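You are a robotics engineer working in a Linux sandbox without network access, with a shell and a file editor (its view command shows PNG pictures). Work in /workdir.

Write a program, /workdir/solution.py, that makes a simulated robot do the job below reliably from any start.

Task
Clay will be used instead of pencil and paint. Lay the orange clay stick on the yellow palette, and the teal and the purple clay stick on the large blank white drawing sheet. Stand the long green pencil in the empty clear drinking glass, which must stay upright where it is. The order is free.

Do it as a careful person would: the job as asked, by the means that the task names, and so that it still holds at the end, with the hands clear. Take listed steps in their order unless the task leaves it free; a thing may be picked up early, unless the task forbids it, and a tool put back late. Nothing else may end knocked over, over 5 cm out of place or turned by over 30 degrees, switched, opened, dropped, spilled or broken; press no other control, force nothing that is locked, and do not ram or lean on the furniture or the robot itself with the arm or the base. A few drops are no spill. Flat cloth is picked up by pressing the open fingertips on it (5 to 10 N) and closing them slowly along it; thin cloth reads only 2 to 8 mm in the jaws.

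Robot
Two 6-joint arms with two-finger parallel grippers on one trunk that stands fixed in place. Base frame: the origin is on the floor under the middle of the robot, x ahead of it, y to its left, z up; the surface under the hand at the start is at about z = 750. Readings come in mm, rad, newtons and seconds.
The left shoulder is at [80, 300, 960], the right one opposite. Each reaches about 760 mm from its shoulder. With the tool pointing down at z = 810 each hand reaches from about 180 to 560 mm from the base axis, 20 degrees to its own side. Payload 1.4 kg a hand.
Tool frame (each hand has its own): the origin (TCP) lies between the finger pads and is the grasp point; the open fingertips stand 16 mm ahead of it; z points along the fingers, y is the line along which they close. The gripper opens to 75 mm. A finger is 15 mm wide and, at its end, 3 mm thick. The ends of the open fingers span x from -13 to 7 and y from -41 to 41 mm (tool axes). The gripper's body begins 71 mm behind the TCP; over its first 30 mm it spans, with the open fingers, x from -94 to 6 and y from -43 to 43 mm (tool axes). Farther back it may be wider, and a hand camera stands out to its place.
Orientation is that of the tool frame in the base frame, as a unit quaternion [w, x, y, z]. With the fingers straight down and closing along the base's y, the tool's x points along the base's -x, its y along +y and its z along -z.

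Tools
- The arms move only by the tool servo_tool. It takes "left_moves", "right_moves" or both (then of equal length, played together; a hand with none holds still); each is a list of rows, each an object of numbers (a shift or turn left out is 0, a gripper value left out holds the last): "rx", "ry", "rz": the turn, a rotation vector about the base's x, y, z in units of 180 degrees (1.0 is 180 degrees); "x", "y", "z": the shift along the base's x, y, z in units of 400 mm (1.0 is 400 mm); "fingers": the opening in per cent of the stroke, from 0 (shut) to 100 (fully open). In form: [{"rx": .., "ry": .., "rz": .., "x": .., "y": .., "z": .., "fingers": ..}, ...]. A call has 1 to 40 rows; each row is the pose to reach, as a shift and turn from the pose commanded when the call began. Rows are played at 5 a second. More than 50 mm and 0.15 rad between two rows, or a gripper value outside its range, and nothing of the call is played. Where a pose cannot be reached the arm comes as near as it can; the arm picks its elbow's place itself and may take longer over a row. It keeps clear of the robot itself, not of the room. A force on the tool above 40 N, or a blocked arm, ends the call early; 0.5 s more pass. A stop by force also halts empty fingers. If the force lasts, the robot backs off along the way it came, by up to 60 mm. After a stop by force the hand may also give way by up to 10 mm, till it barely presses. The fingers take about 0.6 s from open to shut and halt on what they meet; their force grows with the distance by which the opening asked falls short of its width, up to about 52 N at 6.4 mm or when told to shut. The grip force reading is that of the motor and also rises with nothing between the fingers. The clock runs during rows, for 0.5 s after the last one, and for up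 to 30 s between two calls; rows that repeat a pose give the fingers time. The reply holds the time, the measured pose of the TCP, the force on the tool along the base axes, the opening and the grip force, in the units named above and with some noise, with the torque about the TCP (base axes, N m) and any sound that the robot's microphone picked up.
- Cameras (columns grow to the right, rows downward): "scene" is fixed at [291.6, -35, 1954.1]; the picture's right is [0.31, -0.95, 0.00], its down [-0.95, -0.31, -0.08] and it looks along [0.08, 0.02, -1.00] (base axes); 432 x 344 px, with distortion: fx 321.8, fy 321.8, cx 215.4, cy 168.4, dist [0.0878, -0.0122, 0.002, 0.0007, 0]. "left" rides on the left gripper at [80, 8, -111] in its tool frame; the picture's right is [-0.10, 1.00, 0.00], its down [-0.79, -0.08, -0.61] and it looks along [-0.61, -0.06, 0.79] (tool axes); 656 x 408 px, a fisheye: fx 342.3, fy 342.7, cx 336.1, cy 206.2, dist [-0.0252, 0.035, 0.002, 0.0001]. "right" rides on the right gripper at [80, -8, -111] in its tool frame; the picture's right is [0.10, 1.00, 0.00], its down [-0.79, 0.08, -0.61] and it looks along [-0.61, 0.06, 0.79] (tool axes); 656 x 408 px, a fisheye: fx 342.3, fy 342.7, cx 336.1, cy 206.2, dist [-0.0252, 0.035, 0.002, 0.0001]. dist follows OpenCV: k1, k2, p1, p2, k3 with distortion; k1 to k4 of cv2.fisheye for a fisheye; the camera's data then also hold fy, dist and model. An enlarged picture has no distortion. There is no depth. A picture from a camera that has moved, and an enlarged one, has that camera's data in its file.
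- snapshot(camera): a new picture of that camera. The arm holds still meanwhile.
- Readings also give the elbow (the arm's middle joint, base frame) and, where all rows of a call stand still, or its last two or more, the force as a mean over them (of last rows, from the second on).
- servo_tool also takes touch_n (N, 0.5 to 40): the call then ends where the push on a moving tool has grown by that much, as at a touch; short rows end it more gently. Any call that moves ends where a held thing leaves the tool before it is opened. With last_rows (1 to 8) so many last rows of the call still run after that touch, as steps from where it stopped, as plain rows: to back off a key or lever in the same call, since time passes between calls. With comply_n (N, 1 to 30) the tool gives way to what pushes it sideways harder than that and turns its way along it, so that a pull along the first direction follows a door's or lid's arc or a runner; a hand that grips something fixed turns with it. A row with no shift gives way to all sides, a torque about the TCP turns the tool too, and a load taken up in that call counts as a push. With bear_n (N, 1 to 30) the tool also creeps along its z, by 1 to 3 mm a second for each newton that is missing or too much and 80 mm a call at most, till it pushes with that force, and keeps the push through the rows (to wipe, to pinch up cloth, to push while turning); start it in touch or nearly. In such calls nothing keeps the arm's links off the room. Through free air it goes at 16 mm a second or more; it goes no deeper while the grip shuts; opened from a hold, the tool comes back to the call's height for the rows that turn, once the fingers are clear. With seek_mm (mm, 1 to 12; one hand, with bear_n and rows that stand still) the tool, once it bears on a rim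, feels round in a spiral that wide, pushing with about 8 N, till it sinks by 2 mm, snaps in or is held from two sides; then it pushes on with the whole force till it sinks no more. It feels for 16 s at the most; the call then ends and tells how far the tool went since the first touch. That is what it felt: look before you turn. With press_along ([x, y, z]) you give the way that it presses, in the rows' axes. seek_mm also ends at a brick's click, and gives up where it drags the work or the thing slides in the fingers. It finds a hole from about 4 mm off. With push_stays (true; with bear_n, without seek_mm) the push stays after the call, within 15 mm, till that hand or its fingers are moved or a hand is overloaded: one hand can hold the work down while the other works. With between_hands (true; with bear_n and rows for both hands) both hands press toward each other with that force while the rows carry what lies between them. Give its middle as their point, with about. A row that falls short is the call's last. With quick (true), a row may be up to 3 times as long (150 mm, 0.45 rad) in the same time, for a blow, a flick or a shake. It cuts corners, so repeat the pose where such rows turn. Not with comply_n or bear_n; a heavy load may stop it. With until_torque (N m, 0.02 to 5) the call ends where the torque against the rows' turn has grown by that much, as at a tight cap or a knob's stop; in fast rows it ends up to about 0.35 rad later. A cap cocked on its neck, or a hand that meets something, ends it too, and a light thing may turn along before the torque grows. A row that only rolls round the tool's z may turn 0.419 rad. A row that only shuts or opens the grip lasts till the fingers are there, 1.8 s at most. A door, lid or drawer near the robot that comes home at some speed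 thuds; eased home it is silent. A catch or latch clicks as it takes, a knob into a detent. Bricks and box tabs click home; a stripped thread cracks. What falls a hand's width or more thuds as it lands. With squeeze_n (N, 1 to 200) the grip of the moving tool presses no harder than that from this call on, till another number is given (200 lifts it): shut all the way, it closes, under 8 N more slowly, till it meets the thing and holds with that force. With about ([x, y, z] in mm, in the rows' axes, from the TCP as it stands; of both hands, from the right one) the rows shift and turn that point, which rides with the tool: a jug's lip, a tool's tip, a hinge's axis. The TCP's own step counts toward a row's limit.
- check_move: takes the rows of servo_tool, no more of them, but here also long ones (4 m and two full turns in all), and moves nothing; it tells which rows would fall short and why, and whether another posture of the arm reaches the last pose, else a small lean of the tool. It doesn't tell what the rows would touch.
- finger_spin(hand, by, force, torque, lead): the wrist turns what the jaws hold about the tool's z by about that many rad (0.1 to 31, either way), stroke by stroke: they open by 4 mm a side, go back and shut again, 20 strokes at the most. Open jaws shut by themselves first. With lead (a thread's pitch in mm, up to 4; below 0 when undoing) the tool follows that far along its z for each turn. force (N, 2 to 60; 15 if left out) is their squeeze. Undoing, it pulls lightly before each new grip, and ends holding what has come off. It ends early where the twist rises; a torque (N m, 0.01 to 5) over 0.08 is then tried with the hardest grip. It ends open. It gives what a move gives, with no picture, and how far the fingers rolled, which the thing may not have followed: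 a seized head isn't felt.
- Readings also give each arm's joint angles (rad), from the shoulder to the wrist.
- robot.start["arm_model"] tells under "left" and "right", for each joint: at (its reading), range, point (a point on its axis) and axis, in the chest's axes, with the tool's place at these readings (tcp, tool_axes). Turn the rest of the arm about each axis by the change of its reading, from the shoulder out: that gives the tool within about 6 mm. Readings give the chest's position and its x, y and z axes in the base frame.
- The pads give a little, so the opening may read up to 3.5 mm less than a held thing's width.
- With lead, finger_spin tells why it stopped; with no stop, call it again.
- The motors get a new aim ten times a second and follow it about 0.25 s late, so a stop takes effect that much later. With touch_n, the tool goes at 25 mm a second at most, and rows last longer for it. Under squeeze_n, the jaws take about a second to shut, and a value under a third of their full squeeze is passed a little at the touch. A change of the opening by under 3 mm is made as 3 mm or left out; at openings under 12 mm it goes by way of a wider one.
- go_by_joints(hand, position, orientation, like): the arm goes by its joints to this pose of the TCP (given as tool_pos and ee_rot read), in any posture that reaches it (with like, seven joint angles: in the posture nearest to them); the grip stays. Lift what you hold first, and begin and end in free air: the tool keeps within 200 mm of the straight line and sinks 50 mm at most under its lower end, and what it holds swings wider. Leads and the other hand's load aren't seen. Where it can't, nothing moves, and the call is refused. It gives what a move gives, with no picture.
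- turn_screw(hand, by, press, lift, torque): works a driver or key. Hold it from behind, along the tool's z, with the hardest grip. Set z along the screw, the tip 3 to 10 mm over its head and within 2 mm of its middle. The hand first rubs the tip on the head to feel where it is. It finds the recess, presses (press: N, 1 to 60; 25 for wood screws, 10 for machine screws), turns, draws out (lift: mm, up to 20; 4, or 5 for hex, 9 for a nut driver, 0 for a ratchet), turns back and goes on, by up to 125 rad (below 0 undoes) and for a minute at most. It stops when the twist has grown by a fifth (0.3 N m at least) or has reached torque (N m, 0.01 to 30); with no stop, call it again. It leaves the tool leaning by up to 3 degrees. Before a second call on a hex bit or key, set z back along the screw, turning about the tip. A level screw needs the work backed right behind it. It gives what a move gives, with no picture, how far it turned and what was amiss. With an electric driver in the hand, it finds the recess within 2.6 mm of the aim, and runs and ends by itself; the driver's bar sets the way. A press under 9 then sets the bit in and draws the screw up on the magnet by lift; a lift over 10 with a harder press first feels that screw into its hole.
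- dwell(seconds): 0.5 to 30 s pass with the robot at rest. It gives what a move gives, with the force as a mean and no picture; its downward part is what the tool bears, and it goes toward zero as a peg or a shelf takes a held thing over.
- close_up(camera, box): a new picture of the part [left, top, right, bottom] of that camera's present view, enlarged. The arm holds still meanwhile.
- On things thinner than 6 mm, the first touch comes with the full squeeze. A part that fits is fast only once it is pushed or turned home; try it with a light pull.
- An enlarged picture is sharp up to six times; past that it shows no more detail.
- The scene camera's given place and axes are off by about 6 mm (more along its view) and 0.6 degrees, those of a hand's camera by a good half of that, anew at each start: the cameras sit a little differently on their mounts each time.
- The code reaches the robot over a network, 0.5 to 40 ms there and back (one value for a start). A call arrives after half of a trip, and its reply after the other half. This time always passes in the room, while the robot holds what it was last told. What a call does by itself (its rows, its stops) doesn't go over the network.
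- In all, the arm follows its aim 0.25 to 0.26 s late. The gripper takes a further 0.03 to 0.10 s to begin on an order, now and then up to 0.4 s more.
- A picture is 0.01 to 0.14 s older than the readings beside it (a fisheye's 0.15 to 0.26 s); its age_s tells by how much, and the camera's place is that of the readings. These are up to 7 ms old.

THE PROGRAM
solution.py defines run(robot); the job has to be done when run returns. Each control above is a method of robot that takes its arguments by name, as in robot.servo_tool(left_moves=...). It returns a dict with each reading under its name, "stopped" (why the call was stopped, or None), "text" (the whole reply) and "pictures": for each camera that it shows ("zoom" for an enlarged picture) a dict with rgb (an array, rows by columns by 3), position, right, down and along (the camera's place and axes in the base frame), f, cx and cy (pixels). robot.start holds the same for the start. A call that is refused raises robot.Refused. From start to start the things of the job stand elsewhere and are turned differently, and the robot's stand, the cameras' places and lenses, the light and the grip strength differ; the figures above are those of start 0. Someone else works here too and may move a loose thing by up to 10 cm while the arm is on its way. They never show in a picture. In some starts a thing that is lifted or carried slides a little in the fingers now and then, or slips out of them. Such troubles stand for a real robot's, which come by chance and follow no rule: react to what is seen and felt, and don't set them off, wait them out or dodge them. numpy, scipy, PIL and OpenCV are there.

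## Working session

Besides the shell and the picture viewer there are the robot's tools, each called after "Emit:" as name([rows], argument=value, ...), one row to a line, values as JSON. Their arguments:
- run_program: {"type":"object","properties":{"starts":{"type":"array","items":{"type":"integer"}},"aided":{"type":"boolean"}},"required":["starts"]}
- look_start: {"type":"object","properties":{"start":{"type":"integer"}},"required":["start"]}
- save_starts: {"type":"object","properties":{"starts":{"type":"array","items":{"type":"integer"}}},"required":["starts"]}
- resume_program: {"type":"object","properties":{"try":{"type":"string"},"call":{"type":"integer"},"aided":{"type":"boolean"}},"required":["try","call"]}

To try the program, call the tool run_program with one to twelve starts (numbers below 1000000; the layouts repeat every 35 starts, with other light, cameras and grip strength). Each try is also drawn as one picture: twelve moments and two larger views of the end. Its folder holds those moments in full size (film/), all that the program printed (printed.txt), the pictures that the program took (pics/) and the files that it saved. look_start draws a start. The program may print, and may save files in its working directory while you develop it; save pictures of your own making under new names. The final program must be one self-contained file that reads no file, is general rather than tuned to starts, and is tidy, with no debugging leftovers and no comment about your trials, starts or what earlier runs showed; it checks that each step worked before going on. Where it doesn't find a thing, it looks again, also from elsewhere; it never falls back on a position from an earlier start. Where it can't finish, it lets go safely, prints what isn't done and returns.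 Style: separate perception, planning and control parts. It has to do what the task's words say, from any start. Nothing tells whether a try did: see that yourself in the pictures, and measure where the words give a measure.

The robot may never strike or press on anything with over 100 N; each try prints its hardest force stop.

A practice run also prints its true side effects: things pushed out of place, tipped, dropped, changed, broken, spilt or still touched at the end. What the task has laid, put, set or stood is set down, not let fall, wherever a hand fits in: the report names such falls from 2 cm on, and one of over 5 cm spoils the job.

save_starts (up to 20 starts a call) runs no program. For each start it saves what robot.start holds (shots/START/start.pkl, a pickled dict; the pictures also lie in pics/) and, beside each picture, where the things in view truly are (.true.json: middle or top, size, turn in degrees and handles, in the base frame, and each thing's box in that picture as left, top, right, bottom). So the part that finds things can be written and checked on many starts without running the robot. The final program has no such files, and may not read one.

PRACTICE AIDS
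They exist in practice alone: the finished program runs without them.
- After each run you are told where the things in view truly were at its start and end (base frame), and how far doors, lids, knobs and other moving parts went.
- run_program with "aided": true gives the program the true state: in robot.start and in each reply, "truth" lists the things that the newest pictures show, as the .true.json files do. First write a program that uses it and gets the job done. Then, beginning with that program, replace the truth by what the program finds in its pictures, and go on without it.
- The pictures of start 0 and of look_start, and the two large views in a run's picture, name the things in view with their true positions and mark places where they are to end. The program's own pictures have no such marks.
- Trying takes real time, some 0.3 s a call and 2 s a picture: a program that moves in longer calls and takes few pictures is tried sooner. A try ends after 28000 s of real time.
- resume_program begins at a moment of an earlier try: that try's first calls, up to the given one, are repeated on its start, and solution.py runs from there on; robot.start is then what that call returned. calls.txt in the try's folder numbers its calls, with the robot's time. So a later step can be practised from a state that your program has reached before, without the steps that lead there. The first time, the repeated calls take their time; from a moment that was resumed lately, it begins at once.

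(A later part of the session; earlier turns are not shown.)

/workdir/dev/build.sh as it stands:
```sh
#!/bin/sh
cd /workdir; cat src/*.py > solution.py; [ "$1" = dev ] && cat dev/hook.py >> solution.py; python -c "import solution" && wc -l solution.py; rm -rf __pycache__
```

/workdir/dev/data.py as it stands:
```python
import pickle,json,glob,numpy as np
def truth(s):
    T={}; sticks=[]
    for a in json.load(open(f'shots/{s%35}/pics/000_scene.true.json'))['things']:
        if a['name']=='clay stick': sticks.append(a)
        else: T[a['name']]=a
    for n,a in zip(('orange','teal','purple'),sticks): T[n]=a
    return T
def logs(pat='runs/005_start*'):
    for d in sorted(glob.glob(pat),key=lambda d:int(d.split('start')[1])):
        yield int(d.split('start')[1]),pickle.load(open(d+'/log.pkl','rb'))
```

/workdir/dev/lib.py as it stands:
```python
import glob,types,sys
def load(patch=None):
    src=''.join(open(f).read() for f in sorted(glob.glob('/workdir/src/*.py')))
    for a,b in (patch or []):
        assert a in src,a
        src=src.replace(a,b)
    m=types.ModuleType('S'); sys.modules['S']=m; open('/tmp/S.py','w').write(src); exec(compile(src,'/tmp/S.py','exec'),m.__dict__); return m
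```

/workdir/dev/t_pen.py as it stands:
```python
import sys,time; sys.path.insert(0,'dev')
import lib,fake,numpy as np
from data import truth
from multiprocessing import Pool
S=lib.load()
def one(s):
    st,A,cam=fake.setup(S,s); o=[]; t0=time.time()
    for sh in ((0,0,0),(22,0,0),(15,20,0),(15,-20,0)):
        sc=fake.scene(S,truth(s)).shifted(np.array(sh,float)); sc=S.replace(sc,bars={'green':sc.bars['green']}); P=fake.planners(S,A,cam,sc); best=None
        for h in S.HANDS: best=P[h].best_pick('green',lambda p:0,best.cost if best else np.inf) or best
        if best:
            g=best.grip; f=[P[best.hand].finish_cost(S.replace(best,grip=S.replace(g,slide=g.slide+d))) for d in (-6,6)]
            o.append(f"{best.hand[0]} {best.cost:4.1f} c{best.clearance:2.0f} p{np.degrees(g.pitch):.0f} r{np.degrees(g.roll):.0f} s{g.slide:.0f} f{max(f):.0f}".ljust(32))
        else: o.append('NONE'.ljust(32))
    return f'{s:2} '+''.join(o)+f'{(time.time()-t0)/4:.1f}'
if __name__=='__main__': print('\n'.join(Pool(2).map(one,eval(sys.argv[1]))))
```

```bash
cd /workdir && cat src/40_task.py
```

```text
# ---------------------------------------------------------------- the job

NAMES = {"orange": "orange clay stick", "teal": "teal clay stick", "purple": "purple clay stick", "green": "pencil"}
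MOST_ROUNDS, MOST_SEARCHES, MOST_DELIVERIES = 24, 2, 3
# How far below its expected height a hand feels for a surface.
DEEPEST_ON_TABLE, DEEPEST_OVER_HOLLOWS, DEEPEST_IN_GLASS = 25.0, 3.0, 18.0


class Job:
    """Looks, picks the next thing, brings it to its goal, and looks again, till all is seen to be done."""

    def __init__(self, robot):
        self.link = Link(robot)
        self.hands = {name: Hand(self.link, name) for name in HANDS}
        self.eyes = Eyes(robot, list(self.hands.values()))
        self.scene = Scene()
        self.table = None
        self.pick = None
        self.sightings = {}
        self.to_redo = set()
        self.attempts, self.searches = Counter(), Counter()
        self.deliveries = 0

    def planner(self, hand):
        other, = (other for other in self.hands.values() if other is not hand)
        return Planner(hand.arm, other.balls(HAND_HULL), self.eyes.overview.position, self.scene)

    def travel(self, hand, *goals):
        """Go to the first of the poses to which a clear way leads, and tell which one that is."""
        for index, goal in enumerate(goals):
            legs = self.planner(hand).route(hand.pose, goal, hand.outline, 4.0 if hand.load else 0.0)
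            if legs:
                hand.travel(legs)
                return index
        raise Trouble("there is no clear way")

    # Looking

    def stand_clear(self, points):
        """Park the arms where they hide few of the points."""
        for hand in self.hands.values():
            hand.travel(self.planner(hand).way_to_park(hand.pose, points, hand.outline))

    def survey(self):
        """Look at the places of the things, and at the whole table if that does not show them all."""
        table, rims = TopView.whole(BAR_LEVEL), TopView.whole(RIM_LEVEL)
        everywhere = self.eyes.workspace()
        known = everywhere[self.scene.covers(everywhere)]
        for wanted in (known, everywhere) if len(known) > 3 else (everywhere,):
            for _ in range(3):
                wanted = wanted[~table.sees(wanted)]
                if len(wanted) < 3:
                    break
                self.stand_clear(wanted)
                for picture in self.eyes.close_ups(wanted):
                    table.add(picture)
                    rims.add(picture)
                if table.sees(wanted).sum() < 3:
                    break
            scene = Scene.read(table, rims, self.eyes.overview.position, self.scene)
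            if scene.complete or self.holder():
                break
        if self.scene.glass and not scene.glass:
            self.scene = replace(self.scene, glass=self.look_at_glass())
        self.scene, self.table = scene.filled_in(self.scene, self.sightings), table
        if not scene.has("sheet") and not self.holder():
            self.search_for_sheet()

    def overlook(self, point, earlier):
        """A picture of that point by a hand's camera, fitted to the survey; its pose joins the earlier ones."""
        goals = [(self.planner(hand).lookout(point, earlier), hand) for hand in self.hands.values()]
        for goal, hand in sorted((pair for pair in goals if pair[0]), key=lambda pair: pair[0].cost):
            legs = self.planner(hand).route(hand.pose, goal.pose, hand.outline)
            if legs:
                hand.travel(legs)
                earlier.append(goal.pose)
                picture = self.eyes.from_hand(hand)
                picture.position += offset_between(TopView.whole(BAR_LEVEL, picture), self.table, point)
                self.stand_clear(self.scene.landmarks())
                return picture
        return None

    def search_for_sheet(self):
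        """In bright light only the hands' cameras tell the sheet from the table. Each look asks for less."""
        expected, earlier, finds = self.scene.likely_sheet(self.table), [], []
        for least_score in (0.19, 0.15, 0.11) + (() if self.scene.has("sheet") else (0.0,)):
            picture = self.overlook(expected, earlier)
            if not picture:
                return
            finds.append(find_sheet(TopView.whole(BAR_LEVEL, picture), self.table, expected, play=3))
            score, sheet = max(finds, key=lambda find: find[0])
            if score > least_score:
                self.scene = self.scene.with_areas(sheet=sheet)
                return

    def search_for(self, name):
        """Look over the table with the hands' cameras, first where the scene camera shows nothing."""
        x, y = combinations([200.0, 380.0, 560.0], np.linspace(-400, 560, 5))
        points = np.stack([x, y, np.full_like(x, TABLE_Z)], -1)
        hidden = self.table.points(~self.table.seen)[::200]
        for point in sorted(points, key=lambda point: -(norm(hidden - point) < 150).sum()):
            picture = self.overlook(point, [])
            if not picture:
                continue
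            if name == "green" and self.scene.is_done(name) and shows_pencil_in(picture, self.scene.glass):
                self.to_redo.discard(name)
                return
            glimpse = Scene.glimpse(picture, point)
            if glimpse.has(name):
                self.scene = self.scene.filled_in(glimpse, {})
                self.sightings.update({colour: bar for colour, bar in glimpse.bars.items() if colour == name})
                return
        raise Trouble(f"the {NAMES.get(name, name)} is not to be seen")

    def sight(self, hand, pick, search=False):
        """The pick, moved to where the hand's camera shows its bar; None if it does not."""
        picture, size = self.eyes.from_hand(hand), pick.bar.size
        bar = replace(pick.bar, centre=pick.bar.centre * LEVEL + (pick.surface + size[2] / 2) * UP)
        if search:
            found = find_bar(TopView.around(bar.centre, 150, 0.8, picture), pick.colour, 0.2) or bar
            bar = replace(found.facing(bar.axis), size=size)
        bar = fit_outline(picture, pick.colour, bar, pick.grip.slide)
        return bar and replace(pick, bar=bar, surface=bar.centre[2] - size[2] / 2)

    def look_at_glass(self):
        """The glass near its known place: as before if the arms hide it, and None if it no longer stands there."""
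        glass = self.scene.glass
        view = TopView.around(glass.rim, 150, 1.0, self.eyes.close_up(glass.rim, 4))
        return find_glass(view) or (None if view.sees(glass.rim_points()).mean() > 0.9 else glass)

    def check_glass(self):
        """Make sure that the glass is still where the plans have it."""
        glass = self.scene.glass
        found = glass and self.look_at_glass()
        if glass and (not found or norm(found.foot - glass.foot) > 12):
            self.scene = replace(self.scene, glass=found or glass)
            raise Trouble("the glass is not where it was")

    def recalibrate(self, shift):
        self.eyes.shift = self.eyes.shift + shift * LEVEL
        self.scene = self.scene.shifted(shift * LEVEL)

    # Picking

    def undone(self):
        return [colour for colour in GOALS if colour in self.to_redo or not self.scene.is_done(colour)]

    def holder(self):
        return next((hand for hand in self.hands.values() if hand.load), None)

    def handicap(self, pick):
        """The pencil comes last, as it makes the glass a bigger obstacle; what has failed often is put off too."""
        tries = [sum(count for kind, count in self.attempts.items() if kind[:n] == pick.kind[:n]) for n in (1, 2, 3)]
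        return 35.0 * (pick.colour == "green") + np.maximum(np.array(tries) - [2, 2, 1], 0) @ [2.0, 2.0, 3.0]

    def choose(self):
        best = None
        for colour, hand in product(self.undone(), self.hands.values()):
            if self.scene.has(colour, GOALS[colour]):
                best = self.planner(hand).best_pick(colour, self.handicap, best.cost if best else np.inf) or best
        return best

    def approach(self, hand, pick):
        """Hover over the bar and see it from there. A great difference may be a move or an error of either camera."""
        hand.set_opening(pick.opening + 20)
        for attempt in range(4):
            self.travel(hand, hover(pick.pose, HIGH_HOVER))
            seen = self.sight(hand, pick, search=True)
            self.sightings.pop(pick.colour, None)
            if not seen:
                break
            shift = (seen.pose.p - pick.pose.p) * LEVEL
            tolerance = np.clip(pick.clearance - 12, 10, 20 if self.eyes.shift.any() else 30)
            if norm(shift) < tolerance and seen.bar.axis @ pick.bar.axis > np.cos(0.2):
                self.check_glass()
                return seen
            if attempt == 0 or norm(shift) > 30:
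                self.sightings[pick.colour], before = seen.bar, self.scene
                self.survey()
                if norm(shift) > 65 or not self.scene.agrees_with(before):
                    break
            self.recalibrate(0.65 * shift)
            pick = replace(pick, bar=seen.bar.shifted(-0.35 * shift))
        raise Trouble(f"things round the {NAMES[pick.colour]} are not where they were")

    def straddle(self, hand, pick, surface):
        """Bring the open fingers down on both sides of the bar; the result has the height at which they touched.

        The camera tells distances less well than directions; so fingers that get down to the surface have a say too.
        """
        deepest = DEEPEST_ON_TABLE if surface == TABLE_Z else DEEPEST_OVER_HOLLOWS
        hand.set_opening(pick.opening)
        for _ in range(4):
            hand.settle(hover(pick.pose, LOW_HOVER), 4)
            aimed, pick = pick, self.sight(hand, pick)
            if not pick or norm(pick.pose.p - aimed.pose.p) > 28:
                raise Trouble(f"the {NAMES[aimed.colour]} has moved")
            felt = replace(pick, surface=pick.surface + hand.touch_down(pick.pose, FIRM_TOUCH, deepest))
            pick = self.sight(hand, felt) or felt
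            if not pick.is_met_at(hand.pose) and felt.surface < surface + 5:
                pick = pick.brought_onto((pick.surface + felt.surface) / 2, hand.pose.to_base(HAND_CAMERA))
            if pick.is_met_at(hand.pose):
                return replace(pick.taken_at(hand.pose), surface=felt.surface)
        raise Trouble(f"the fingers do not get round the {NAMES[pick.colour]}")

    def fetch(self, planned):
        hand = self.hands[planned.hand]
        self.attempts[planned.kind] += 1
        self.pick = pick = self.straddle(hand, self.approach(hand, planned), planned.surface)
        surveyed = self.scene.bars[pick.colour].facing(pick.bar.axis)
        self.recalibrate(pick.bar.at(pick.grip.slide) - surveyed.at(pick.grip.slide))
        if pick.grip.roll:
            rise = (pick.opening - pick.bar.size[1]) / 2 * abs(pick.grip.roll)
            hand.shift(-(rise + (4.0 if pick.colour == "green" else 0.0)) * UP)
        elif pick.colour != "green":
            hand.rise_to(pick.pose.p[2] + 1)
        hand.grip(pick.grip.load(pick.bar.size))
        hand.lift()

    # Putting down

    def set_down(self, hand, pose):
        hand.touch_down(pose, LIGHT_TOUCH, DEEPEST_OVER_HOLLOWS)
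        hand.release()
        hand.lift()

    def lay_stick(self, hand):
        goal = GOALS[self.pick.colour]
        spot = self.planner(hand).spot(self.pick, self.scene.areas[goal])
        if not spot:
            raise Trouble(f"no spot on the {goal} is within reach")
        self.travel(hand, spot.pose.shifted((CARRY_HEIGHT - 8) * UP))
        stick = hand.load.in_base(spot.pose)
        view = TopView.around(stick.centre, 70, 1.0, self.eyes.from_hand(hand))
        if not is_free(view, stick, self.pick.colour):
            raise Trouble(f"the spot on the {goal} has changed")
        self.check_glass()
        self.set_down(hand, spot.pose)

    def measure_pencil(self, hand):
        """Correct the held pencil's direction and the glass's place by one picture that shows both."""
        glass, pencil = self.scene.glass, hand.load.in_base(hand.pose)
        picture = self.eyes.close_up(glass.rim, 5)
        view = TopView.around(glass.rim, 110, 0.8, picture)
        found = find_glass(view, 0.45)
        if norm(found.foot - glass.foot) > 10 if found else view.sees(glass.rim_points()).mean() > 0.5:
            self.check_glass()
            raise Trouble("the glass's rim is not where it was")
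        end = find_pencil_end(picture, pencil)
        if end is None:
            raise Trouble("the pencil's low end is not to be seen")
        held_at = pencil.at(-abs(self.pick.grip.slide))
        axis = unit(end - held_at)
        hand.load = Bar(held_at + axis * abs(self.pick.grip.slide), axis, pencil.size).in_tool(hand.pose)
        self.scene = replace(self.scene, glass=found or glass)

    def aim_pencil(self, hand):
        """Bring the pencil's low end over the middle of the glass; the result is the way into it."""
        ways = [way for _, way in self.planner(hand).insertions(hand.load)[:60:15]]
        ways = ways[self.deliveries - 1:] + ways[:self.deliveries - 1]
        self.check_glass()
        way = ways[self.travel(hand, *(way.pose(hand.load, self.scene.glass, 0.0).shifted(ARRIVAL) for way in ways))]
        for _ in range(5):
            hand.settle(way.pose(hand.load, self.scene.glass, 0.0), 4)
            self.measure_pencil(hand)
            if norm((hand.load.in_base(hand.pose).at(PENCIL_SIZE[0] / 2) - self.scene.glass.rim) * LEVEL) < 8.5:
                return way
        raise Trouble("the pencil does not come to rest over the glass")

    def stand_pencil(self, hand):
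        way = self.aim_pencil(hand)
        *steps, seated = (way.pose(hand.load, self.scene.glass, share) for share in (0.0, 0.35, 0.7, 1.0))
        room, = self.planner(hand).clearance_at(Pose.joined(seated), hand.arm.hand_balls(PENCIL_RELEASE))
        try:
            for step in steps:
                hand.settle(step, 5)
            if hand.touch_down(seated, LIGHT_TOUCH, min(room - 5, DEEPEST_IN_GLASS)) > 25:
                raise Trouble("the pencil does not reach the bottom of the glass")
        except Trouble:
            self.drop_lost_load(hand)
            hand.follow(Pose.joined(steps[0], *(step for step in steps if step.p[2] > hand.pose.p[2]))[::-1], FINE_STEP)
            raise
        raised, drawn_back = withdrawal(hand.pose)
        hand.set_opening(PENCIL_RELEASE)
        self.scene = replace(self.scene, pencil_stands=True)
        hand.settle(raised, 7)
        hand.follow(drawn_back, FINE_STEP)
        if not shows_pencil_in(self.eyes.from_hand(hand), self.scene.glass):
            self.to_redo.add("green")
            raise Trouble("the pencil is not to be seen in the glass")

    # The whole

    def raise_hands(self):
        """Straight up, over all that may stand on the table."""
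        for hand in self.hands.values():
            hand.follow(hand.pose.shifted(max(PARK_HEIGHT - hand.pose.p[2], 0) * UP))

    def drop_lost_load(self, hand):
        """What has slipped is to be put down anew. A lost pencil may be in the glass till it is seen to lie."""
        if hand.load and not hand.holds(hand.load):
            hand.load = None
            self.to_redo.add(self.pick.colour)
            if self.pick.colour == "green":
                self.scene = replace(self.scene, pencil_stands=True)

    def recover(self):
        """After trouble, find out what the fingers still hold, and bring the hands off the table."""
        if self.holder():
            self.link.wait(1.5)
        for hand in self.hands.values():
            self.drop_lost_load(hand)
            if hand.pose.p[2] < TABLE_Z + CARRY_HEIGHT:
                if hand.squeezes and not hand.load:
                    hand.release()
                hand.lift()

    def put_back(self, hand):
        """Lay what is held where it was taken, best with the fingers square to the table; or else on a bare spot."""
        squared = replace(self.pick, grip=replace(self.pick.grip, roll=0.0))
        spot = self.planner(hand).spot(self.pick, area_of(self.table, bare_table(self.table), TABLE_Z))
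        poses = [place.pose for place in (squared, self.pick, spot) if place]
        self.set_down(hand, poses[self.travel(hand, *(pose.shifted(CARRY_HEIGHT * UP) for pose in poses))])

    def advance(self):
        """Bring one thing to its goal; False if there is no way to begin."""
        if not self.holder():
            for name in ("glass", "palette", *self.undone()):
                if not self.scene.has(name) and self.searches[name] < MOST_SEARCHES:
                    self.searches[name] += 1
                    self.search_for(name)
                    return True
            pick = self.choose()
            if not pick:
                return False
            self.deliveries = 0
            self.fetch(pick)
        self.deliveries += 1
        if self.deliveries > MOST_DELIVERIES or self.planner(self.holder()).finish_cost(self.pick) == np.inf:
            self.attempts[self.pick.kind] += 1
            self.deliveries = 0
            self.put_back(self.holder())
        else:
            (self.stand_pencil if self.pick.colour == "green" else self.lay_stick)(self.holder())
        self.to_redo.discard(self.pick.colour)
        return True

    def work(self):
        """Whatever goes wrong in one round, the next begins with a fresh look."""
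        idle = 0
        for _ in range(MOST_ROUNDS):
            try:
                if self.table is None:
                    self.raise_hands()
                self.recover()
                self.survey()
                if not self.holder() and not self.undone():
                    return
                idle = 0 if self.advance() else idle + 1
                if idle > 1:
                    return
            except Exception as trouble:
                print(f"Looking again: {trouble}.")

    def wind_up(self):
        """Put back what is still held, take the hands away, and tell what is not done."""
        for _ in range(3):
            try:
                self.recover()
                if self.holder():
                    self.put_back(self.holder())
                self.stand_clear(self.scene.landmarks())
                break
            except Exception as trouble:
                print(f"Could not clear away: {trouble}.")
        for colour in self.undone():
            print(f"Not done: the {NAMES[colour]} has not been seen at the {GOALS[colour]}.")


def run(robot):
    job = Job(robot)
    job.work()
    job.wind_up()
```

```bash
cd /workdir && time timeout 560 python dev/t_pen.py "range(35)"
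```

```text
 0 r 12.7 c25 p40 r0 s-62 f7       r 13.3 c25 p40 r0 s-62 f7       r 12.5 c25 p40 r0 s-62 f6       r 12.8 c25 p40 r0 s-62 f7       2.2
 1 l 21.0 c16 p12 r0 s-62 f14      l 13.5 c38 p12 r0 s-62 f14      l 13.7 c31 p12 r0 s-62 f12      l 14.8 c31 p12 r0 s-62 f13      1.1
 2 r  5.3 c46 p-12 r-7 s62 f2      r  9.0 c46 p-12 r-7 s62 f1      r 16.6 c36 p-12 r-13 s62 f1     r  5.1 c46 p-12 r-7 s62 f1      1.2
 3 l  5.4 c84 p0 r7 s62 f2         l  5.5 c77 p0 r7 s62 f2         l  4.5 c69 p-12 r0 s62 f2       l  6.2 c71 p0 r7 s62 f2         2.6
 4 l  5.6 c62 p0 r7 s62 f1         r  8.0 c48 p40 r0 s-62 f7       l  5.0 c70 p-12 r7 s62 f1       r  7.6 c48 p40 r0 s-62 f7       2.1
 5 r 12.1 c34 p40 r-7 s-62 f5      r 12.8 c34 p40 r-7 s-62 f5      r 11.9 c34 p40 r-7 s-62 f5      r 13.8 c34 p40 r-7 s-62 f6      1.4
 6 r 19.1 c16 p40 r-7 s-62 f5      r 19.2 c16 p40 r-7 s-62 f6      r 19.1 c16 p40 r-7 s-62 f6      r 18.4 c16 p40 r-7 s-62 f5      1.2
 7 r  8.0 c72 p40 r0 s-62 f7       r 11.6 c72 p40 r0 s-62 f11      r  8.7 c72 p40 r0 s-62 f8       r 12.7 c72 p40 r0 s-62 f12      2.0
 8 r  5.2 c84 p32 r0 s-62 f5       r  5.6 c84 p32 r0 s-62 f6       l  6.1 c76 p0 r-7 s62 f3        r  6.4 c84 p32 r0 s-62 f6       2.9
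 9 l  7.3 c56 p0 r7 s62 f2         r 10.5 c87 p40 r0 s-62 f10      l  5.9 c71 p-12 r7 s62 f2       r  8.2 c87 p40 r0 s-62 f8       1.6
10 r  6.8 c46 p32 r0 s-62 f5       r  7.6 c46 p32 r0 s-62 f7       r  7.7 c46 p40 r0 s-62 f6       r  6.4 c46 p40 r0 s-62 f5       1.6
11 l  6.2 c65 p-12 r7 s62 f2       l  7.1 c64 p-24 r7 s62 f2       l  4.9 c60 p-24 r0 s62 f2       r  7.4 c45 p40 r0 s-62 f7       1.3
12 r  4.6 c72 p0 r0 s62 f3         r  7.9 c88 p12 r0 s62 f9        r  8.2 c87 p12 r0 s62 f10       r  6.7 c69 p0 r0 s62 f3         2.2
13 l  8.3 c65 p-12 r7 s62 f3       l 12.2 c59 p-24 r7 s62 f6       l  9.3 c69 p-12 r7 s62 f3       r 15.0 c75 p32 r0 s-62 f15      1.3
14 r  0.8 c75 p-12 r0 s62 f1       r  0.9 c75 p-12 r0 s62 f1       r  0.8 c61 p0 r0 s62 f1         r  1.0 c75 p-12 r0 s62 f2       1.8
15 l  5.3 c76 p0 r7 s62 f2         l  7.7 c67 p0 r7 s62 f2         l  4.9 c78 p0 r7 s62 f2         r  7.3 c113 p32 r0 s-62 f7      2.3
16 l  5.8 c53 p0 r-7 s62 f2        r  8.4 c59 p32 r0 s-62 f8       l  6.2 c53 p0 r-7 s62 f2        r  7.6 c69 p40 r0 s-62 f7       2.5
17 r  7.3 c90 p40 r0 s-62 f7       r  9.9 c77 p32 r0 s-62 f10      r  8.4 c90 p40 r0 s-62 f8       r  9.2 c77 p32 r0 s-62 f9       1.5
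18 r  8.0 c34 p-24 r0 s62 f2       r  8.9 c34 p-24 r0 s62 f2       r  7.5 c34 p-24 r0 s62 f2       r 16.2 c17 p40 r7 s-62 f4       1.0
19 r  8.5 c94 p40 r0 s-62 f8       r  8.7 c85 p32 r0 s-62 f9       r  8.5 c99 p40 r0 s-62 f8       r  7.6 c85 p32 r0 s-62 f8       1.5
20 r  8.1 c69 p32 r0 s-62 f8       r 12.3 c83 p40 r0 s-62 f12      r 12.5 c69 p32 r0 s-62 f13      l  7.3 c75 p-24 r0 s62 f3       1.4
21 r  1.5 c71 p-12 r0 s62 f2       r  1.5 c93 p-12 r0 s62 f2       r  1.5 c86 p-12 r0 s62 f2       r  1.8 c86 p-12 r0 s62 f3       2.6
22 l  3.4 c66 p32 r0 s-62 f3       l  3.9 c66 p32 r0 s-62 f3       l  3.0 c66 p32 r0 s-62 f3       l  5.0 c78 p40 r0 s-62 f4       1.2
23 r  9.8 c28 p40 r0 s-62 f6       r  9.8 c28 p40 r0 s-62 f6       r  8.9 c28 p40 r0 s-62 f5       r 13.3 c28 p40 r0 s-62 f9       0.7
24 l  1.6 c72 p-12 r0 s62 f2       l  1.7 c72 p-12 r0 s62 f2       l  1.5 c72 p-12 r0 s62 f2       l  1.8 c72 p-12 r0 s62 f3       2.1
25 l  6.0 c82 p0 r7 s62 f3         l  6.2 c75 p0 r7 s62 f3         l  5.1 c69 p-12 r0 s62 f3       l  7.3 c70 p0 r7 s62 f3         2.7
26 r 16.4 c29 p40 r-7 s-62 f8      r 16.4 c29 p40 r-7 s-62 f8      r 15.4 c29 p40 r-7 s-62 f7      r 16.4 c29 p40 r-7 s-62 f8      1.1
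27 r  5.6 c97 p40 r0 s-62 f5       r  6.1 c106 p40 r0 s-62 f5      r  5.9 c106 p40 r0 s-62 f5      r  6.8 c106 p40 r0 s-62 f6      1.9
28 l  6.4 c68 p-12 r-7 s62 f2      r 15.4 c47 p40 r0 s-62 f15      l  8.2 c63 p-12 r-7 s62 f2      r 11.9 c41 p-24 r-7 s62 f2      1.8
29 r  5.5 c35 p40 r0 s-62 f2       r  4.4 c35 p40 r0 s-62 f2       r  5.3 c35 p40 r0 s-62 f3       r  4.8 c35 p40 r0 s-62 f3       1.1
30 r  3.8 c77 p0 r0 s62 f4         r  5.8 c94 p40 r0 s-62 f5       l  6.0 c72 p0 r-7 s62 f2        r  3.5 c75 p0 r0 s62 f3         3.0
31 r 11.3 c30 p40 r-7 s-62 f5      r 11.9 c30 p40 r-7 s-62 f5      l  9.9 c34 p0 r7 s62 f2         r 11.2 c30 p40 r-7 s-62 f4      1.6
32 r  4.0 c88 p-24 r0 s62 f2       r  4.9 c88 p-24 r0 s62 f2       r  3.8 c88 p-24 r0 s62 f2       r  5.7 c88 p-24 r0 s62 f2       1.9
33 l  4.9 c65 p-24 r0 s62 f4       l  7.1 c68 p-12 r-7 s62 f3      l  6.2 c76 p-12 r-7 s62 f3      l  8.2 c67 p-12 r-7 s62 f4      1.6
34 l  3.9 c55 p32 r0 s-62 f4       l  3.8 c55 p32 r0 s-62 f3       l  4.6 c55 p32 r0 s-62 f5       l  4.1 c55 p32 r0 s-62 f4       1.4
real	2m19.464s
user	3m56.606s
sys	0m7.826s
```

```bash
cd /workdir && dev/build.sh dev && cat dev/t_wd.py && ls runs | tail -30
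```

```text
1910 solution.py
import re,glob,sys,numpy as np
rows=[]
for d in sorted(glob.glob('runs/'+sys.argv[1]+'*')):
    try: L=open(d+'/trace.txt').read().split('\n')
    except: continue
    for i,l in enumerate(L):
        if 'open(50.0)' in l and re.search(r' = -?[\d.]+$',L[i-1]):
            h=float(L[i-1].split('=')[-1]); z0=float(re.search(r'at z([\d.]+)',L[i-2])[1]); out=[]
            for k in range(i+1,len(L)):
                m=re.search(r'\.\(P\[(.*?)\].*err\[(.*?)\] at z([\d.]+)',L[k])
                if m: out.append((eval(m[1])[2],float(m[3])))
                elif 'settle' not in L[k]: break
            rows.append(f"{d[5:].replace('start','')} h{h:.0f} z{z0:.0f} "+' '.join(f'{a-z0:+.0f}>{b-z0:+.0f}' for a,b in out))
for i in range(0,len(rows),3): print(''.join(r.ljust(50) for r in rows[i:i+3]))
015_start57
016_start101
016_start167
016_start168
016_start174
017_start167
017_start168
018_start175
018_start176
018_start178
018_start179
018_start180
018_start181
018_start183
018_start204
018_start205
018_start208
019_start111456
019_start176507
019_start374886
019_start422887
019_start456305
019_start58882
019_start618080
019_start671878
019_start70019
019_start750026
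019_start86568
019_start945399
020_start86568
```

Emit:
run_program(starts=[86568,118,63])

```text
start 86568: the program ran to its end; ended at 278 s after 264 calls; force stops 0; side effects: none; picture: runs/021_start86568/film.png
truly, at the start (base frame, mm): clay stick middle [509.0, -170.0, 755.0]; paint palette middle [344.0, -329.0, 756.0], turned -34.0 degrees; clay stick middle [622.0, 57.0, 755.0]; drawing sheet middle [445.0, 135.0, 750.0], its own corners [[621.0, 182.0, 750.0], [459.0, 316.0, 750.0], [270.0, 87.0, 750.0], [431.0, -47.0, 750.0]], 100% lying open; clay stick middle [552.0, 311.0, 755.0]; pencil middle [542.0, -57.0, 753.0], turned -155.0 degrees; water glass middle [648.0, -94.0, 816.0], turned -58.0 degrees; phone power button middle [309.0, -138.0, 754.0], slid to -0.0 (shut 0.0, open 1.0); mobile phone middle [340.0, -118.0, 754.0], turned 142.0 degrees; water jug middle [624.0, -370.0, 815.0], turned 175.0 degrees; phone volume button middle [285.0, -120.0, 754.0], slid to -0.0 (shut 0.0, open 1.0); modelling clay box middle [752.0, 266.0, 760.0], turned 140.0 degrees; paint box middle [736.0, -234.0, 758.0], turned 47.0 degrees; clay tray middle [752.0, 266.0, 754.0], slid to -0.0 (shut 0.0, open 150.0); pale paper sheet middle [792.0, 176.0, 750.0], its own corners [[971.0, 140.0, 750.0], [885.0, 332.0, 750.0], [614.0, 212.0, 750.0], [699.0, 20.0, 750.0]], 100% lying open; clay box flap middle [813.0, 215.0, 759.0], turned to 0.0 degrees (shut 0.0, open 170.0)
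truly, at the end (base frame, mm): clay stick middle [341.0, -334.0, 767.0]; paint palette middle [345.0, -327.0, 756.0], turned -34.0 degrees; clay stick middle [444.0, 126.0, 755.0]; drawing sheet middle [446.0, 134.0, 750.0], its own corners [[622.0, 180.0, 750.0], [462.0, 316.0, 750.0], [270.0, 89.0, 750.0], [431.0, -47.0, 750.0]], 100% lying open; clay stick middle [488.0, 195.0, 755.0]; pencil middle [647.0, -109.0, 847.0], turned -132.0 degrees; water glass middle [648.0, -94.0, 816.0], turned -58.0 degrees; mobile phone middle [340.0, -118.0, 754.0], turned 142.0 degrees
truly, parts that move: phone power button slides from 0 (shut) to 1 (open) mm: -0 at the start, -0 to -0 on the way, -0 at the end; phone volume button slides from 0 (shut) to 1 (open) mm: -0 at the start, -0 to -0 on the way, -0 at the end; clay tray slides from 0 (shut) to 150 (open) mm: -0 at the start, -0 to -0 on the way, -0 at the end; clay box flap turns from 0 (shut) to 170 (open) degrees: 0 at the start, 0 to 0 on the way, 0 at the end
calls 264 real 530s

start 118: the program ran to its end; ended at 250 s after 245 calls; force stops 0; side effects: none; picture: runs/021_start118/film.png
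truly, at the start (base frame, mm): clay stick middle [509.0, -170.0, 755.0]; paint palette middle [344.0, -329.0, 756.0], turned -34.0 degrees; clay stick middle [622.0, 57.0, 755.0]; drawing sheet middle [445.0, 135.0, 750.0], its own corners [[621.0, 182.0, 750.0], [459.0, 316.0, 750.0], [270.0, 87.0, 750.0], [431.0, -47.0, 750.0]], 100% lying open; clay stick middle [552.0, 311.0, 755.0]; pencil middle [542.0, -57.0, 753.0], turned -155.0 degrees; water glass middle [648.0, -94.0, 816.0], turned -58.0 degrees; mobile phone middle [340.0, -118.0, 754.0], turned 142.0 degrees; water jug middle [624.0, -370.0, 815.0], turned 175.0 degrees; phone volume button middle [285.0, -120.0, 754.0], slid to -0.0 (shut 0.0, open 1.0); modelling clay box middle [752.0, 266.0, 760.0], turned 140.0 degrees; paint box middle [736.0, -234.0, 758.0], turned 47.0 degrees; clay tray middle [752.0, 266.0, 754.0], slid to -0.0 (shut 0.0, open 150.0); pale paper sheet middle [792.0, 176.0, 750.0], its own corners [[971.0, 140.0, 750.0], [885.0, 332.0, 750.0], [614.0, 212.0, 750.0], [699.0, 20.0, 750.0]], 100% lying open; clay box flap middle [813.0, 215.0, 759.0], turned to 0.0 degrees (shut 0.0, open 170.0)
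truly, at the end (base frame, mm): clay stick middle [343.0, -331.0, 767.0]; paint palette middle [344.0, -329.0, 756.0], turned -34.0 degrees; clay stick middle [452.0, 142.0, 755.0]; drawing sheet middle [451.0, 139.0, 750.0], its own corners [[627.0, 183.0, 750.0], [468.0, 320.0, 750.0], [275.0, 94.0, 750.0], [434.0, -42.0, 750.0]], 100% lying open; clay stick middle [500.0, 201.0, 755.0]; pencil middle [638.0, -83.0, 847.0], turned 144.0 degrees; water glass middle [648.0, -94.0, 816.0], turned -58.0 degrees; mobile phone middle [340.0, -118.0, 754.0], turned 142.0 degrees
truly, parts that move: phone volume button slides from 0 (shut) to 1 (open) mm: -0 at the start, -0 to -0 on the way, -0 at the end; clay tray slides from 0 (shut) to 150 (open) mm: -0 at the start, -0 to -0 on the way, -0 at the end; clay box flap turns from 0 (shut) to 170 (open) degrees: 0 at the start, 0 to 0 on the way, 0 at the end; phone power button slides from 0 (shut) to 1 (open) mm: -0 at the start, -0 to -0 on the way, -0 at the end
calls 245 real 515s

start 63: the program ran to its end; ended at 224 s after 231 calls; force stops 0; side effects: none; picture: runs/021_start63/film.png
truly, at the start (base frame, mm): clay stick middle [509.0, -170.0, 755.0]; paint palette middle [415.0, -309.0, 756.0], turned -43.0 degrees; clay stick middle [622.0, 57.0, 755.0]; drawing sheet middle [445.0, 135.0, 750.0], its own corners [[621.0, 182.0, 750.0], [459.0, 316.0, 750.0], [270.0, 87.0, 750.0], [431.0, -47.0, 750.0]], 100% lying open; clay stick middle [552.0, 311.0, 755.0]; pencil middle [527.0, -42.0, 753.0], turned -104.0 degrees; water glass middle [635.0, -120.0, 816.0], turned -116.0 degrees; phone power button middle [309.0, -138.0, 754.0], slid to -0.0 (shut 0.0, open 1.0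); mobile phone middle [340.0, -118.0, 754.0], turned 142.0 degrees; water jug middle [624.0, -370.0, 815.0], turned 175.0 degrees; phone volume button middle [285.0, -120.0, 754.0], slid to -0.0 (shut 0.0, open 1.0); paint box middle [736.0, -234.0, 758.0], turned 47.0 degrees; modelling clay box middle [752.0, 266.0, 760.0], turned 140.0 degrees; clay tray middle [752.0, 266.0, 754.0], slid to -0.0 (shut 0.0, open 150.0); pale paper sheet middle [792.0, 176.0, 750.0], its own corners [[971.0, 140.0, 750.0], [885.0, 332.0, 750.0], [614.0, 212.0, 750.0], [699.0, 20.0, 750.0]], 100% lying open; clay box flap middle [813.0, 215.0, 759.0], turned to 0.0 degrees (shut 0.0, open 170.0)
truly, at the end (base frame, mm): clay stick middle [404.0, -315.0, 767.0]; paint palette middle [416.0, -304.0, 756.0], turned -43.0 degrees; clay stick middle [427.0, 96.0, 755.0]; drawing sheet middle [437.0, 127.0, 750.0], its own corners [[611.0, 179.0, 750.0], [446.0, 309.0, 750.0], [262.0, 75.0, 750.0], [428.0, -54.0, 750.0]], 100% lying open; clay stick middle [476.0, 179.0, 755.0]; pencil middle [619.0, -123.0, 847.0], turned 35.0 degrees; water glass middle [635.0, -120.0, 816.0], turned -116.0 degrees; mobile phone middle [340.0, -118.0, 754.0], turned 142.0 degrees; water jug middle [624.0, -370.0, 815.0], turned 175.0 degrees
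truly, parts that move: phone power button slides from 0 (shut) to 1 (open) mm: -0 at the start, -0 to -0 on the way, -0 at the end; phone volume button slides from 0 (shut) to 1 (open) mm: -0 at the start, -0 to -0 on the way, -0 at the end; clay tray slides from 0 (shut) to 150 (open) mm: -0 at the start, -0 to -0 on the way, -0 at the end; clay box flap turns from 0 (shut) to 170 (open) degrees: 0 at the start, 0 to 0 on the way, 0 at the end
calls 231 real 474s
```

```bash
cd /workdir && python dev/t_wd.py 021; for s in 86568 118 63; do echo == $s; cat runs/021_start$s/printed.txt | head; done; grep -n "" runs/021_start86568/trace.txt | tail -75 | cut -c1-200
```

```text
021_118 h-6 z911 +25>+16 +25>+29 +35>+24          021_63 h-12 z899 +25>+3 +25>+22 +35>+43           021_86568 h19 z936 +25>-1 +25>+48 +25>+26 +35>+17 
== 86568
calls 264 real 530s
== 118
calls 245 real 515s
== 63
calls 231 real 474s
241:208  open(34.0) =  gap 35.4
242:209  settle(P[469.8, -110.9, 794.3]tilt25, 4)
243:209   .(P[469.8, -110.9, 794.3]tilt25, 8.0) =  err[-3.5, -0.9, 0.4] at z794.7 F[-5.8, 7.3, 1.0] gap 35.4
244:210  sight(left, Pick(green,left,cost44.3,c62,Bar[533.7, -84.9, 753.3][-0.91, -0.42, 0.0],s62 p-24 r7 y0 m13 surf749.8)) = Pick(green,left,cost44.3,c62,Bar[535.4, -77.8, 752.9][-0.91, -0.41, 0.0],
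245:211  touch_down(P[477.3, -102.8, 769.1]tilt25, 4.5, 25.0)
246:211   settle(P[477.3, -102.8, 779.1]tilt25, 3.5)
247:211    .(P[477.3, -102.8, 779.1]tilt25, 8.0) =  err[3.1, -2.3, 6.0] at z785.1 F[-4.1, 3.6, 1.5] gap 35.4
248:212    .(P[477.3, -102.8, 779.1]tilt25, 8.0) =  err[0.2, 1.4, -4.7] at z774.4 F[4.2, -8.0, 1.3] gap 35.5
249:213    .(P[477.3, -102.8, 779.1]tilt25, 8.0) =  err[-0.2, 1.9, -4.6] at z774.5 F[1.3, -4.1, 0.0] gap 32.5
250:214    .(P[477.3, -102.8, 779.1]tilt25, 8.0) =  err[-0.7, 1.9, -4.5] at z774.6 F[-1.1, 0.9, -2.6] gap 32.5
251:215   .(P[477.0, -101.9, 771.6]tilt25, 8.0) =  err[0.7, -0.8, 5.3] at z776.9 F[-7.8, 10.0, 1.9] gap 32.5
252:216   .(P[477.7, -102.7, 773.9]tilt25, 8.0) =  err[-0.5, -0.5, 3.1] at z777.0 F[-3.1, 5.6, 0.5] gap 32.5
253:217   .(P[477.2, -103.2, 774.0]tilt25, 8.0) =  err[1.0, -1.5, 3.5] at z777.5 F[-3.8, 4.9, 0.7] gap 32.5
254:218   .(P[478.2, -104.7, 774.5]tilt25, 8.0) =  err[1.2, -1.9, 2.5] at z777.0 F[-0.3, 0.3, 1.3] gap 32.5
255:219   .(P[479.4, -106.6, 774.0]tilt25, 8.0) =  err[-0.6, 0.2, 0.4] at z774.4 F[0.1, -0.8, 2.9] gap 32.5
256:220   .(P[478.1, -104.6, 771.4]tilt25, 8.0) =  err[1.2, -1.3, 2.8] at z774.2 F[2.6, -7.1, 3.4] gap 32.6
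257:221   .(P[479.3, -105.9, 771.2]tilt26, 8.0) =  err[-0.1, 0.0, 2.7] at z773.9 F[3.2, -7.2, 3.8] gap 32.5
258:222   .(P[479.2, -105.9, 770.9]tilt26, 8.0) =  err[0.0, 0.1, 2.7] at z773.6 F[2.3, -4.5, 4.4] gap 32.6
259:223   .(P[479.2, -105.8, 787.6]tilt26, 8.0) =  err[0.1, 0.1, -12.4] at z775.2 F[4.2, -7.9, 0.3] gap 32.5
260:224   = 4.5
261:224  sight(left, Pick(green,left,cost44.3,c62,Bar[535.4, -77.8, 752.9][-0.91, -0.41, 0.0],s62 p-24 r7 y0 m13 surf753.8)) = Pick(green,left,cost44.3,c62,Bar[534.6, -76.5, 757.3][-0.91, -0.42, 0.0],
262:225  recalibrate([-4.8, 0.8, 2.3]) = 
263:225  .(P[479.3, -105.7, 769.6]tilt26, 8.0) =  err[0.0, 0.0, 4.7] at z774.3 F[3.0, -8.7, 1.5] gap 32.5
264:226  grip(Bar[50.2, 0.0, 40.3][0.91, 0.0, 0.41]) =  gap 7.0 F 17.1
265:228  settle(P[478.0, -103.4, 813.4]tilt26, 7)
266:228   .(P[478.0, -103.4, 813.4]tilt26, 8.0) =  err[-4.5, 3.5, -20.6] at z792.8 F[-5.7, 6.7, -0.7] gap 7.0
267:229   .(P[478.0, -103.4, 813.4]tilt26, 8.0) =  err[-0.9, -0.6, -1.8] at z811.6 F[2.4, -4.8, -2.1] gap 7.0
268:230 stand_pencil(left)
269:230  aim_pencil(left)
270:230   check_glass() = 
271:231   travel(left, P[625.3, -51.0, 1072.0]tilt79, P[623.1, -54.5, 1073.2]tilt75, P[597.8, -63.4, 1071.7]tilt83, P[603.8, -57.5, 1071.1]tilt85)
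272:231    .(path->P[625.3, -51.0, 1072.0]tilt79) =  err[2.2, 0.7, 15.1] at z1087.1 F[-13.7, 7.6, -4.0] gap 7.0
273:232    = 0
274:232   settle(P[625.3, -51.0, 1057.0]tilt79, 4)
275:232    .(P[625.3, -51.0, 1057.0]tilt79, 8.0) =  err[2.2, -2.1, -1.4] at z1055.6 F[7.7, -4.2, 2.9] gap 7.0
276:233   measure(left)
277:234    find_end(Bar[640.2, -83.9, 1000.5][-0.0, -0.34, -0.94]) = [622.0, -124.3, 930.5]
278:234    =  Bar[50.5, -9.4, 37.8][0.92, -0.15, 0.37] low [620.4, -129.5, 919.8] V[638.7, -114.0]
279:234   settle(P[625.5, -51.7, 1056.4]tilt81, 4)
280:234    .(P[625.5, -51.7, 1056.4]tilt81, 8.0) =  err[2.4, 0.5, -15.0] at z1041.4 F[9.4, -4.7, 1.3] gap 7.0
281:235    .(P[625.5, -51.7, 1056.4]tilt81, 8.0) =  err[-0.8, -0.2, 2.8] at z1059.2 F[3.9, -1.3, -0.7] gap 7.0
282:236   measure(left)
283:237    find_end(Bar[638.2, -82.3, 1004.8][0.01, -0.34, -0.94]) = [638.2, -106.1, 934.9]
284:237    =  Bar[50.8, -8.9, 37.2][0.92, -0.15, 0.36] low [638.3, -112.6, 916.4] V[638.3, -113.6]
285:237   = Ins(az232 lean[0. 0.] swing0 tilt[-20.   0.])
286:237  settle(P[625.1, -51.3, 1056.2]tilt81, 5) = 
287:237  settle(P[625.1, -71.1, 1008.5]tilt77, 5)
288:237   .(P[625.1, -71.1, 1008.5]tilt77, 8.0) =  err[-3.1, 1.9, 14.2] at z1022.7 F[0.3, 1.3, -0.5] gap 7.0
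289:238   .(P[625.1, -71.1, 1008.5]tilt77, 8.0) =  err[-0.4, -0.7, 1.6] at z1010.1 F[-10.4, 7.7, -1.0] gap 7.0
290:239  settle(P[625.1, -90.8, 958.5]tilt73, 5)
291:239   .(P[625.1, -90.8, 958.5]tilt73, 8.0) =  err[0.8, 0.8, -0.4] at z958.1 F[-5.5, 4.3, 0.1] gap 7.0
292:240  touch_down(P[625.1, -103.7, 913.9]tilt69, 2.0, 10.6)
293:240   settle(P[625.1, -103.7, 923.9]tilt69, 3.5)
294:240    .(P[625.1, -103.7, 923.9]tilt69, 8.0) =  err[2.5, -3.1, 11.2] at z935.1 F[-9.9, 7.1, 1.0] gap 7.0
295:241    .(P[625.1, -103.7, 923.9]tilt69, 8.0) =  err[2.5, -3.8, 10.9] at z934.8 F[-4.5, 4.9, 1.8] gap 7.0
296:242    .(P[625.1, -103.7, 923.9]tilt69, 8.0) =  err[2.7, -4.3, 10.6] at z934.5 F[6.2, -3.8, 3.1] gap 7.0
297:243   .(P[626.5, -105.9, 931.5]tilt71, 8.0) =  err[4.6, -0.7, 2.5] at z934.0 F[1.0, -0.6, 3.7] gap 6.6
298:244   .(P[631.1, -106.6, 931.0]tilt72, 8.0) =  err[-0.5, -1.4, 2.8] at z933.8 F[2.9, -2.3, 3.5] gap 6.5
299:245   .(P[630.6, -108.0, 930.8]tilt72, 8.0) =  err[0.3, 0.1, 2.8] at z933.6 F[3.7, -2.6, 3.4] gap 6.5
300:246   .(P[630.9, -107.9, 930.6]tilt73, 8.0) =  err[0.7, 0.2, 2.5] at z933.1 F[2.3, -1.6, 4.4] gap 6.1
301:247   .(P[631.6, -107.7, 972.3]tilt73, 8.0) =  err[-6.1, 5.5, -36.8] at z935.5 F[-6.1, 3.3, -0.8] gap 6.1
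302:248   = 19.2
303:248  open(50.0) =  gap 50.2
304:249  settle(P[625.5, -102.2, 960.5]tilt69, 7)
305:249   .(P[625.5, -102.2, 960.5]tilt69, 8.0) =  err[-7.1, 5.6, -26.3] at z934.2 F[1.9, -1.5, -1.9] gap 50.2
306:250   .(P[625.5, -102.2, 960.5]tilt69, 8.0) =  err[1.0, -0.6, 23.0] at z983.5 F[-7.5, 5.2, -1.1] gap 50.2
307:251   .(P[625.5, -102.2, 960.5]tilt69, 8.0) =  err[0.0, 0.7, 0.8] at z961.3 F[-10.9, 7.1, -0.7] gap 50.2
308:252  .(P[563.4, -60.1, 970.5]tilt69, 8.0) =  err[1.2, -0.1, -17.6] at z952.9 F[5.4, -4.3, -0.4] gap 50.2
309:254 survey()
310:254  stand_clear(arr(224, 3))
311:254   .(path->P[270.0, 300.0, 985.0]tilt0) =  err[-1.7, -0.2, 8.6] at z993.6 F[-2.7, -0.9, -1.3] gap 50.2
312:255   .(path->P[200.5, -143.9, 985.0]tilt0) =  err[1.3, 0.3, 0.5] at z985.5 F[1.8, 0.4, 0.8] gap 33.8
313:264  =  or[331.0, -357.0] te[434.0, 107.0] pu[478.0, 176.0] pa[320.0, -360.0] sh[436.0, 117.0] V[638.8, -113.8] V[598.2, -396.2] stands=True
314:264 wind_up()
315:264  stand_clear(arr(6, 3)) = 
```

View /workdir/runs/021_start86568/film.png

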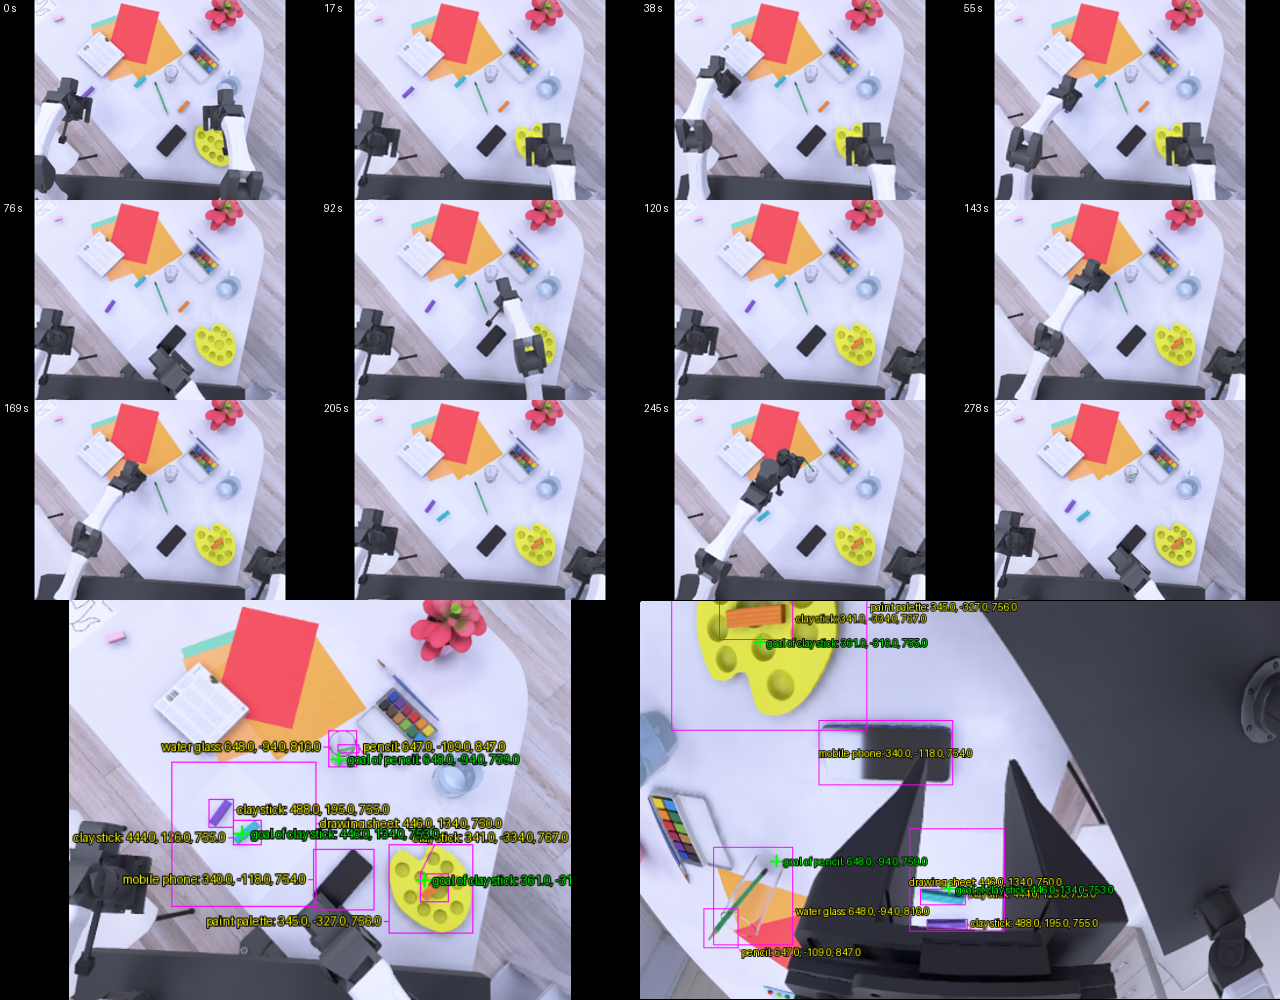

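```bash
cd /workdir && dev/build.sh && cp solution.py /tmp/solution_022.py && rm -rf /tmp/src_022 && cp -r src /tmp/src_022 && cat dev/t_end.py && python -c "print([s%35 for s in [585445, 249730, 46487, 102080, 500836, 483092, 83638, 279534, 107545, 635486, 490382, 71294]])"
```

```text
1853 solution.py
import sys,re,glob; sys.path.insert(0,'dev')
import numpy as np,cv2,pickle,os
from replay import *
def cases():
    if os.path.exists('/tmp/ends.pkl') and len(sys.argv)<3: return pickle.load(open('/tmp/ends.pkl','rb'))
    out=[]
    for d in sorted(glob.glob('runs/0[1-9][0-9]*')):
        if d[5:8]<'011' or not os.path.exists(d+'/trace.txt'): continue
        sh=np.zeros(3); j=None
        for l in open(d+'/trace.txt'):
            m=re.search(r'recalibrate\((\[.*?\])',l)
            if m: sh=sh+np.array(eval(m[1]))*[1,1,0]
            m=re.match(r'\s*(\d+) +find_end\(Bar(\[.*?\])(\[.*?\])\) = (.*)',l)
            if m:
                j=j or job(d[5:],int(m[1])); j.eyes.shift=sh.copy(); i=int(m[1])-1
                r=j.link.robot; j.link.readings=r.state(i); r.close_up=lambda **k:{'pictures':{'zoom':r.pic(i)}}
                p=j.eyes.close_up(np.array([400.,0,880]),5)
                out.append((d[5:],i,p.__dict__,np.array(eval(m[2])),S.unit(np.array(eval(m[3]))),m[4].strip()))
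    pickle.dump(out,open('/tmp/ends.pkl','wb')); return out
if __name__=='__main__':
    for name,i,pd,c,a,old in cases():
        p=S.Picture.__new__(S.Picture); p.__dict__.update(pd); bar=S.Bar(c,a,S.PENCIL_SIZE)
        e=S.find_pencil_end(p,bar); o=np.array(eval(old)) if old else None
        view=S.TopView.around(bar.at(74.5),110,0.7,p); m=view.mask('upright green',0.6)&view.within(40,bar.at(40))
        sat=cv2.cvtColor(view.rgb,cv2.COLOR_RGB2HSV)[...,1][m]
        diff=None if e is None or o is None else np.round(np.linalg.norm(e-o),1)
        if sys.argv[1]=='all' or diff is None or diff>1.5: print(name,i,'old',old or None,'new',None if e is None else np.round(e,1),diff,'n',m.sum(),np.round(np.percentile(sat,[25,50,75,95]),2) if m.sum() else '')
[0, 5, 7, 20, 21, 22, 23, 24, 25, 26, 32, 34]
```

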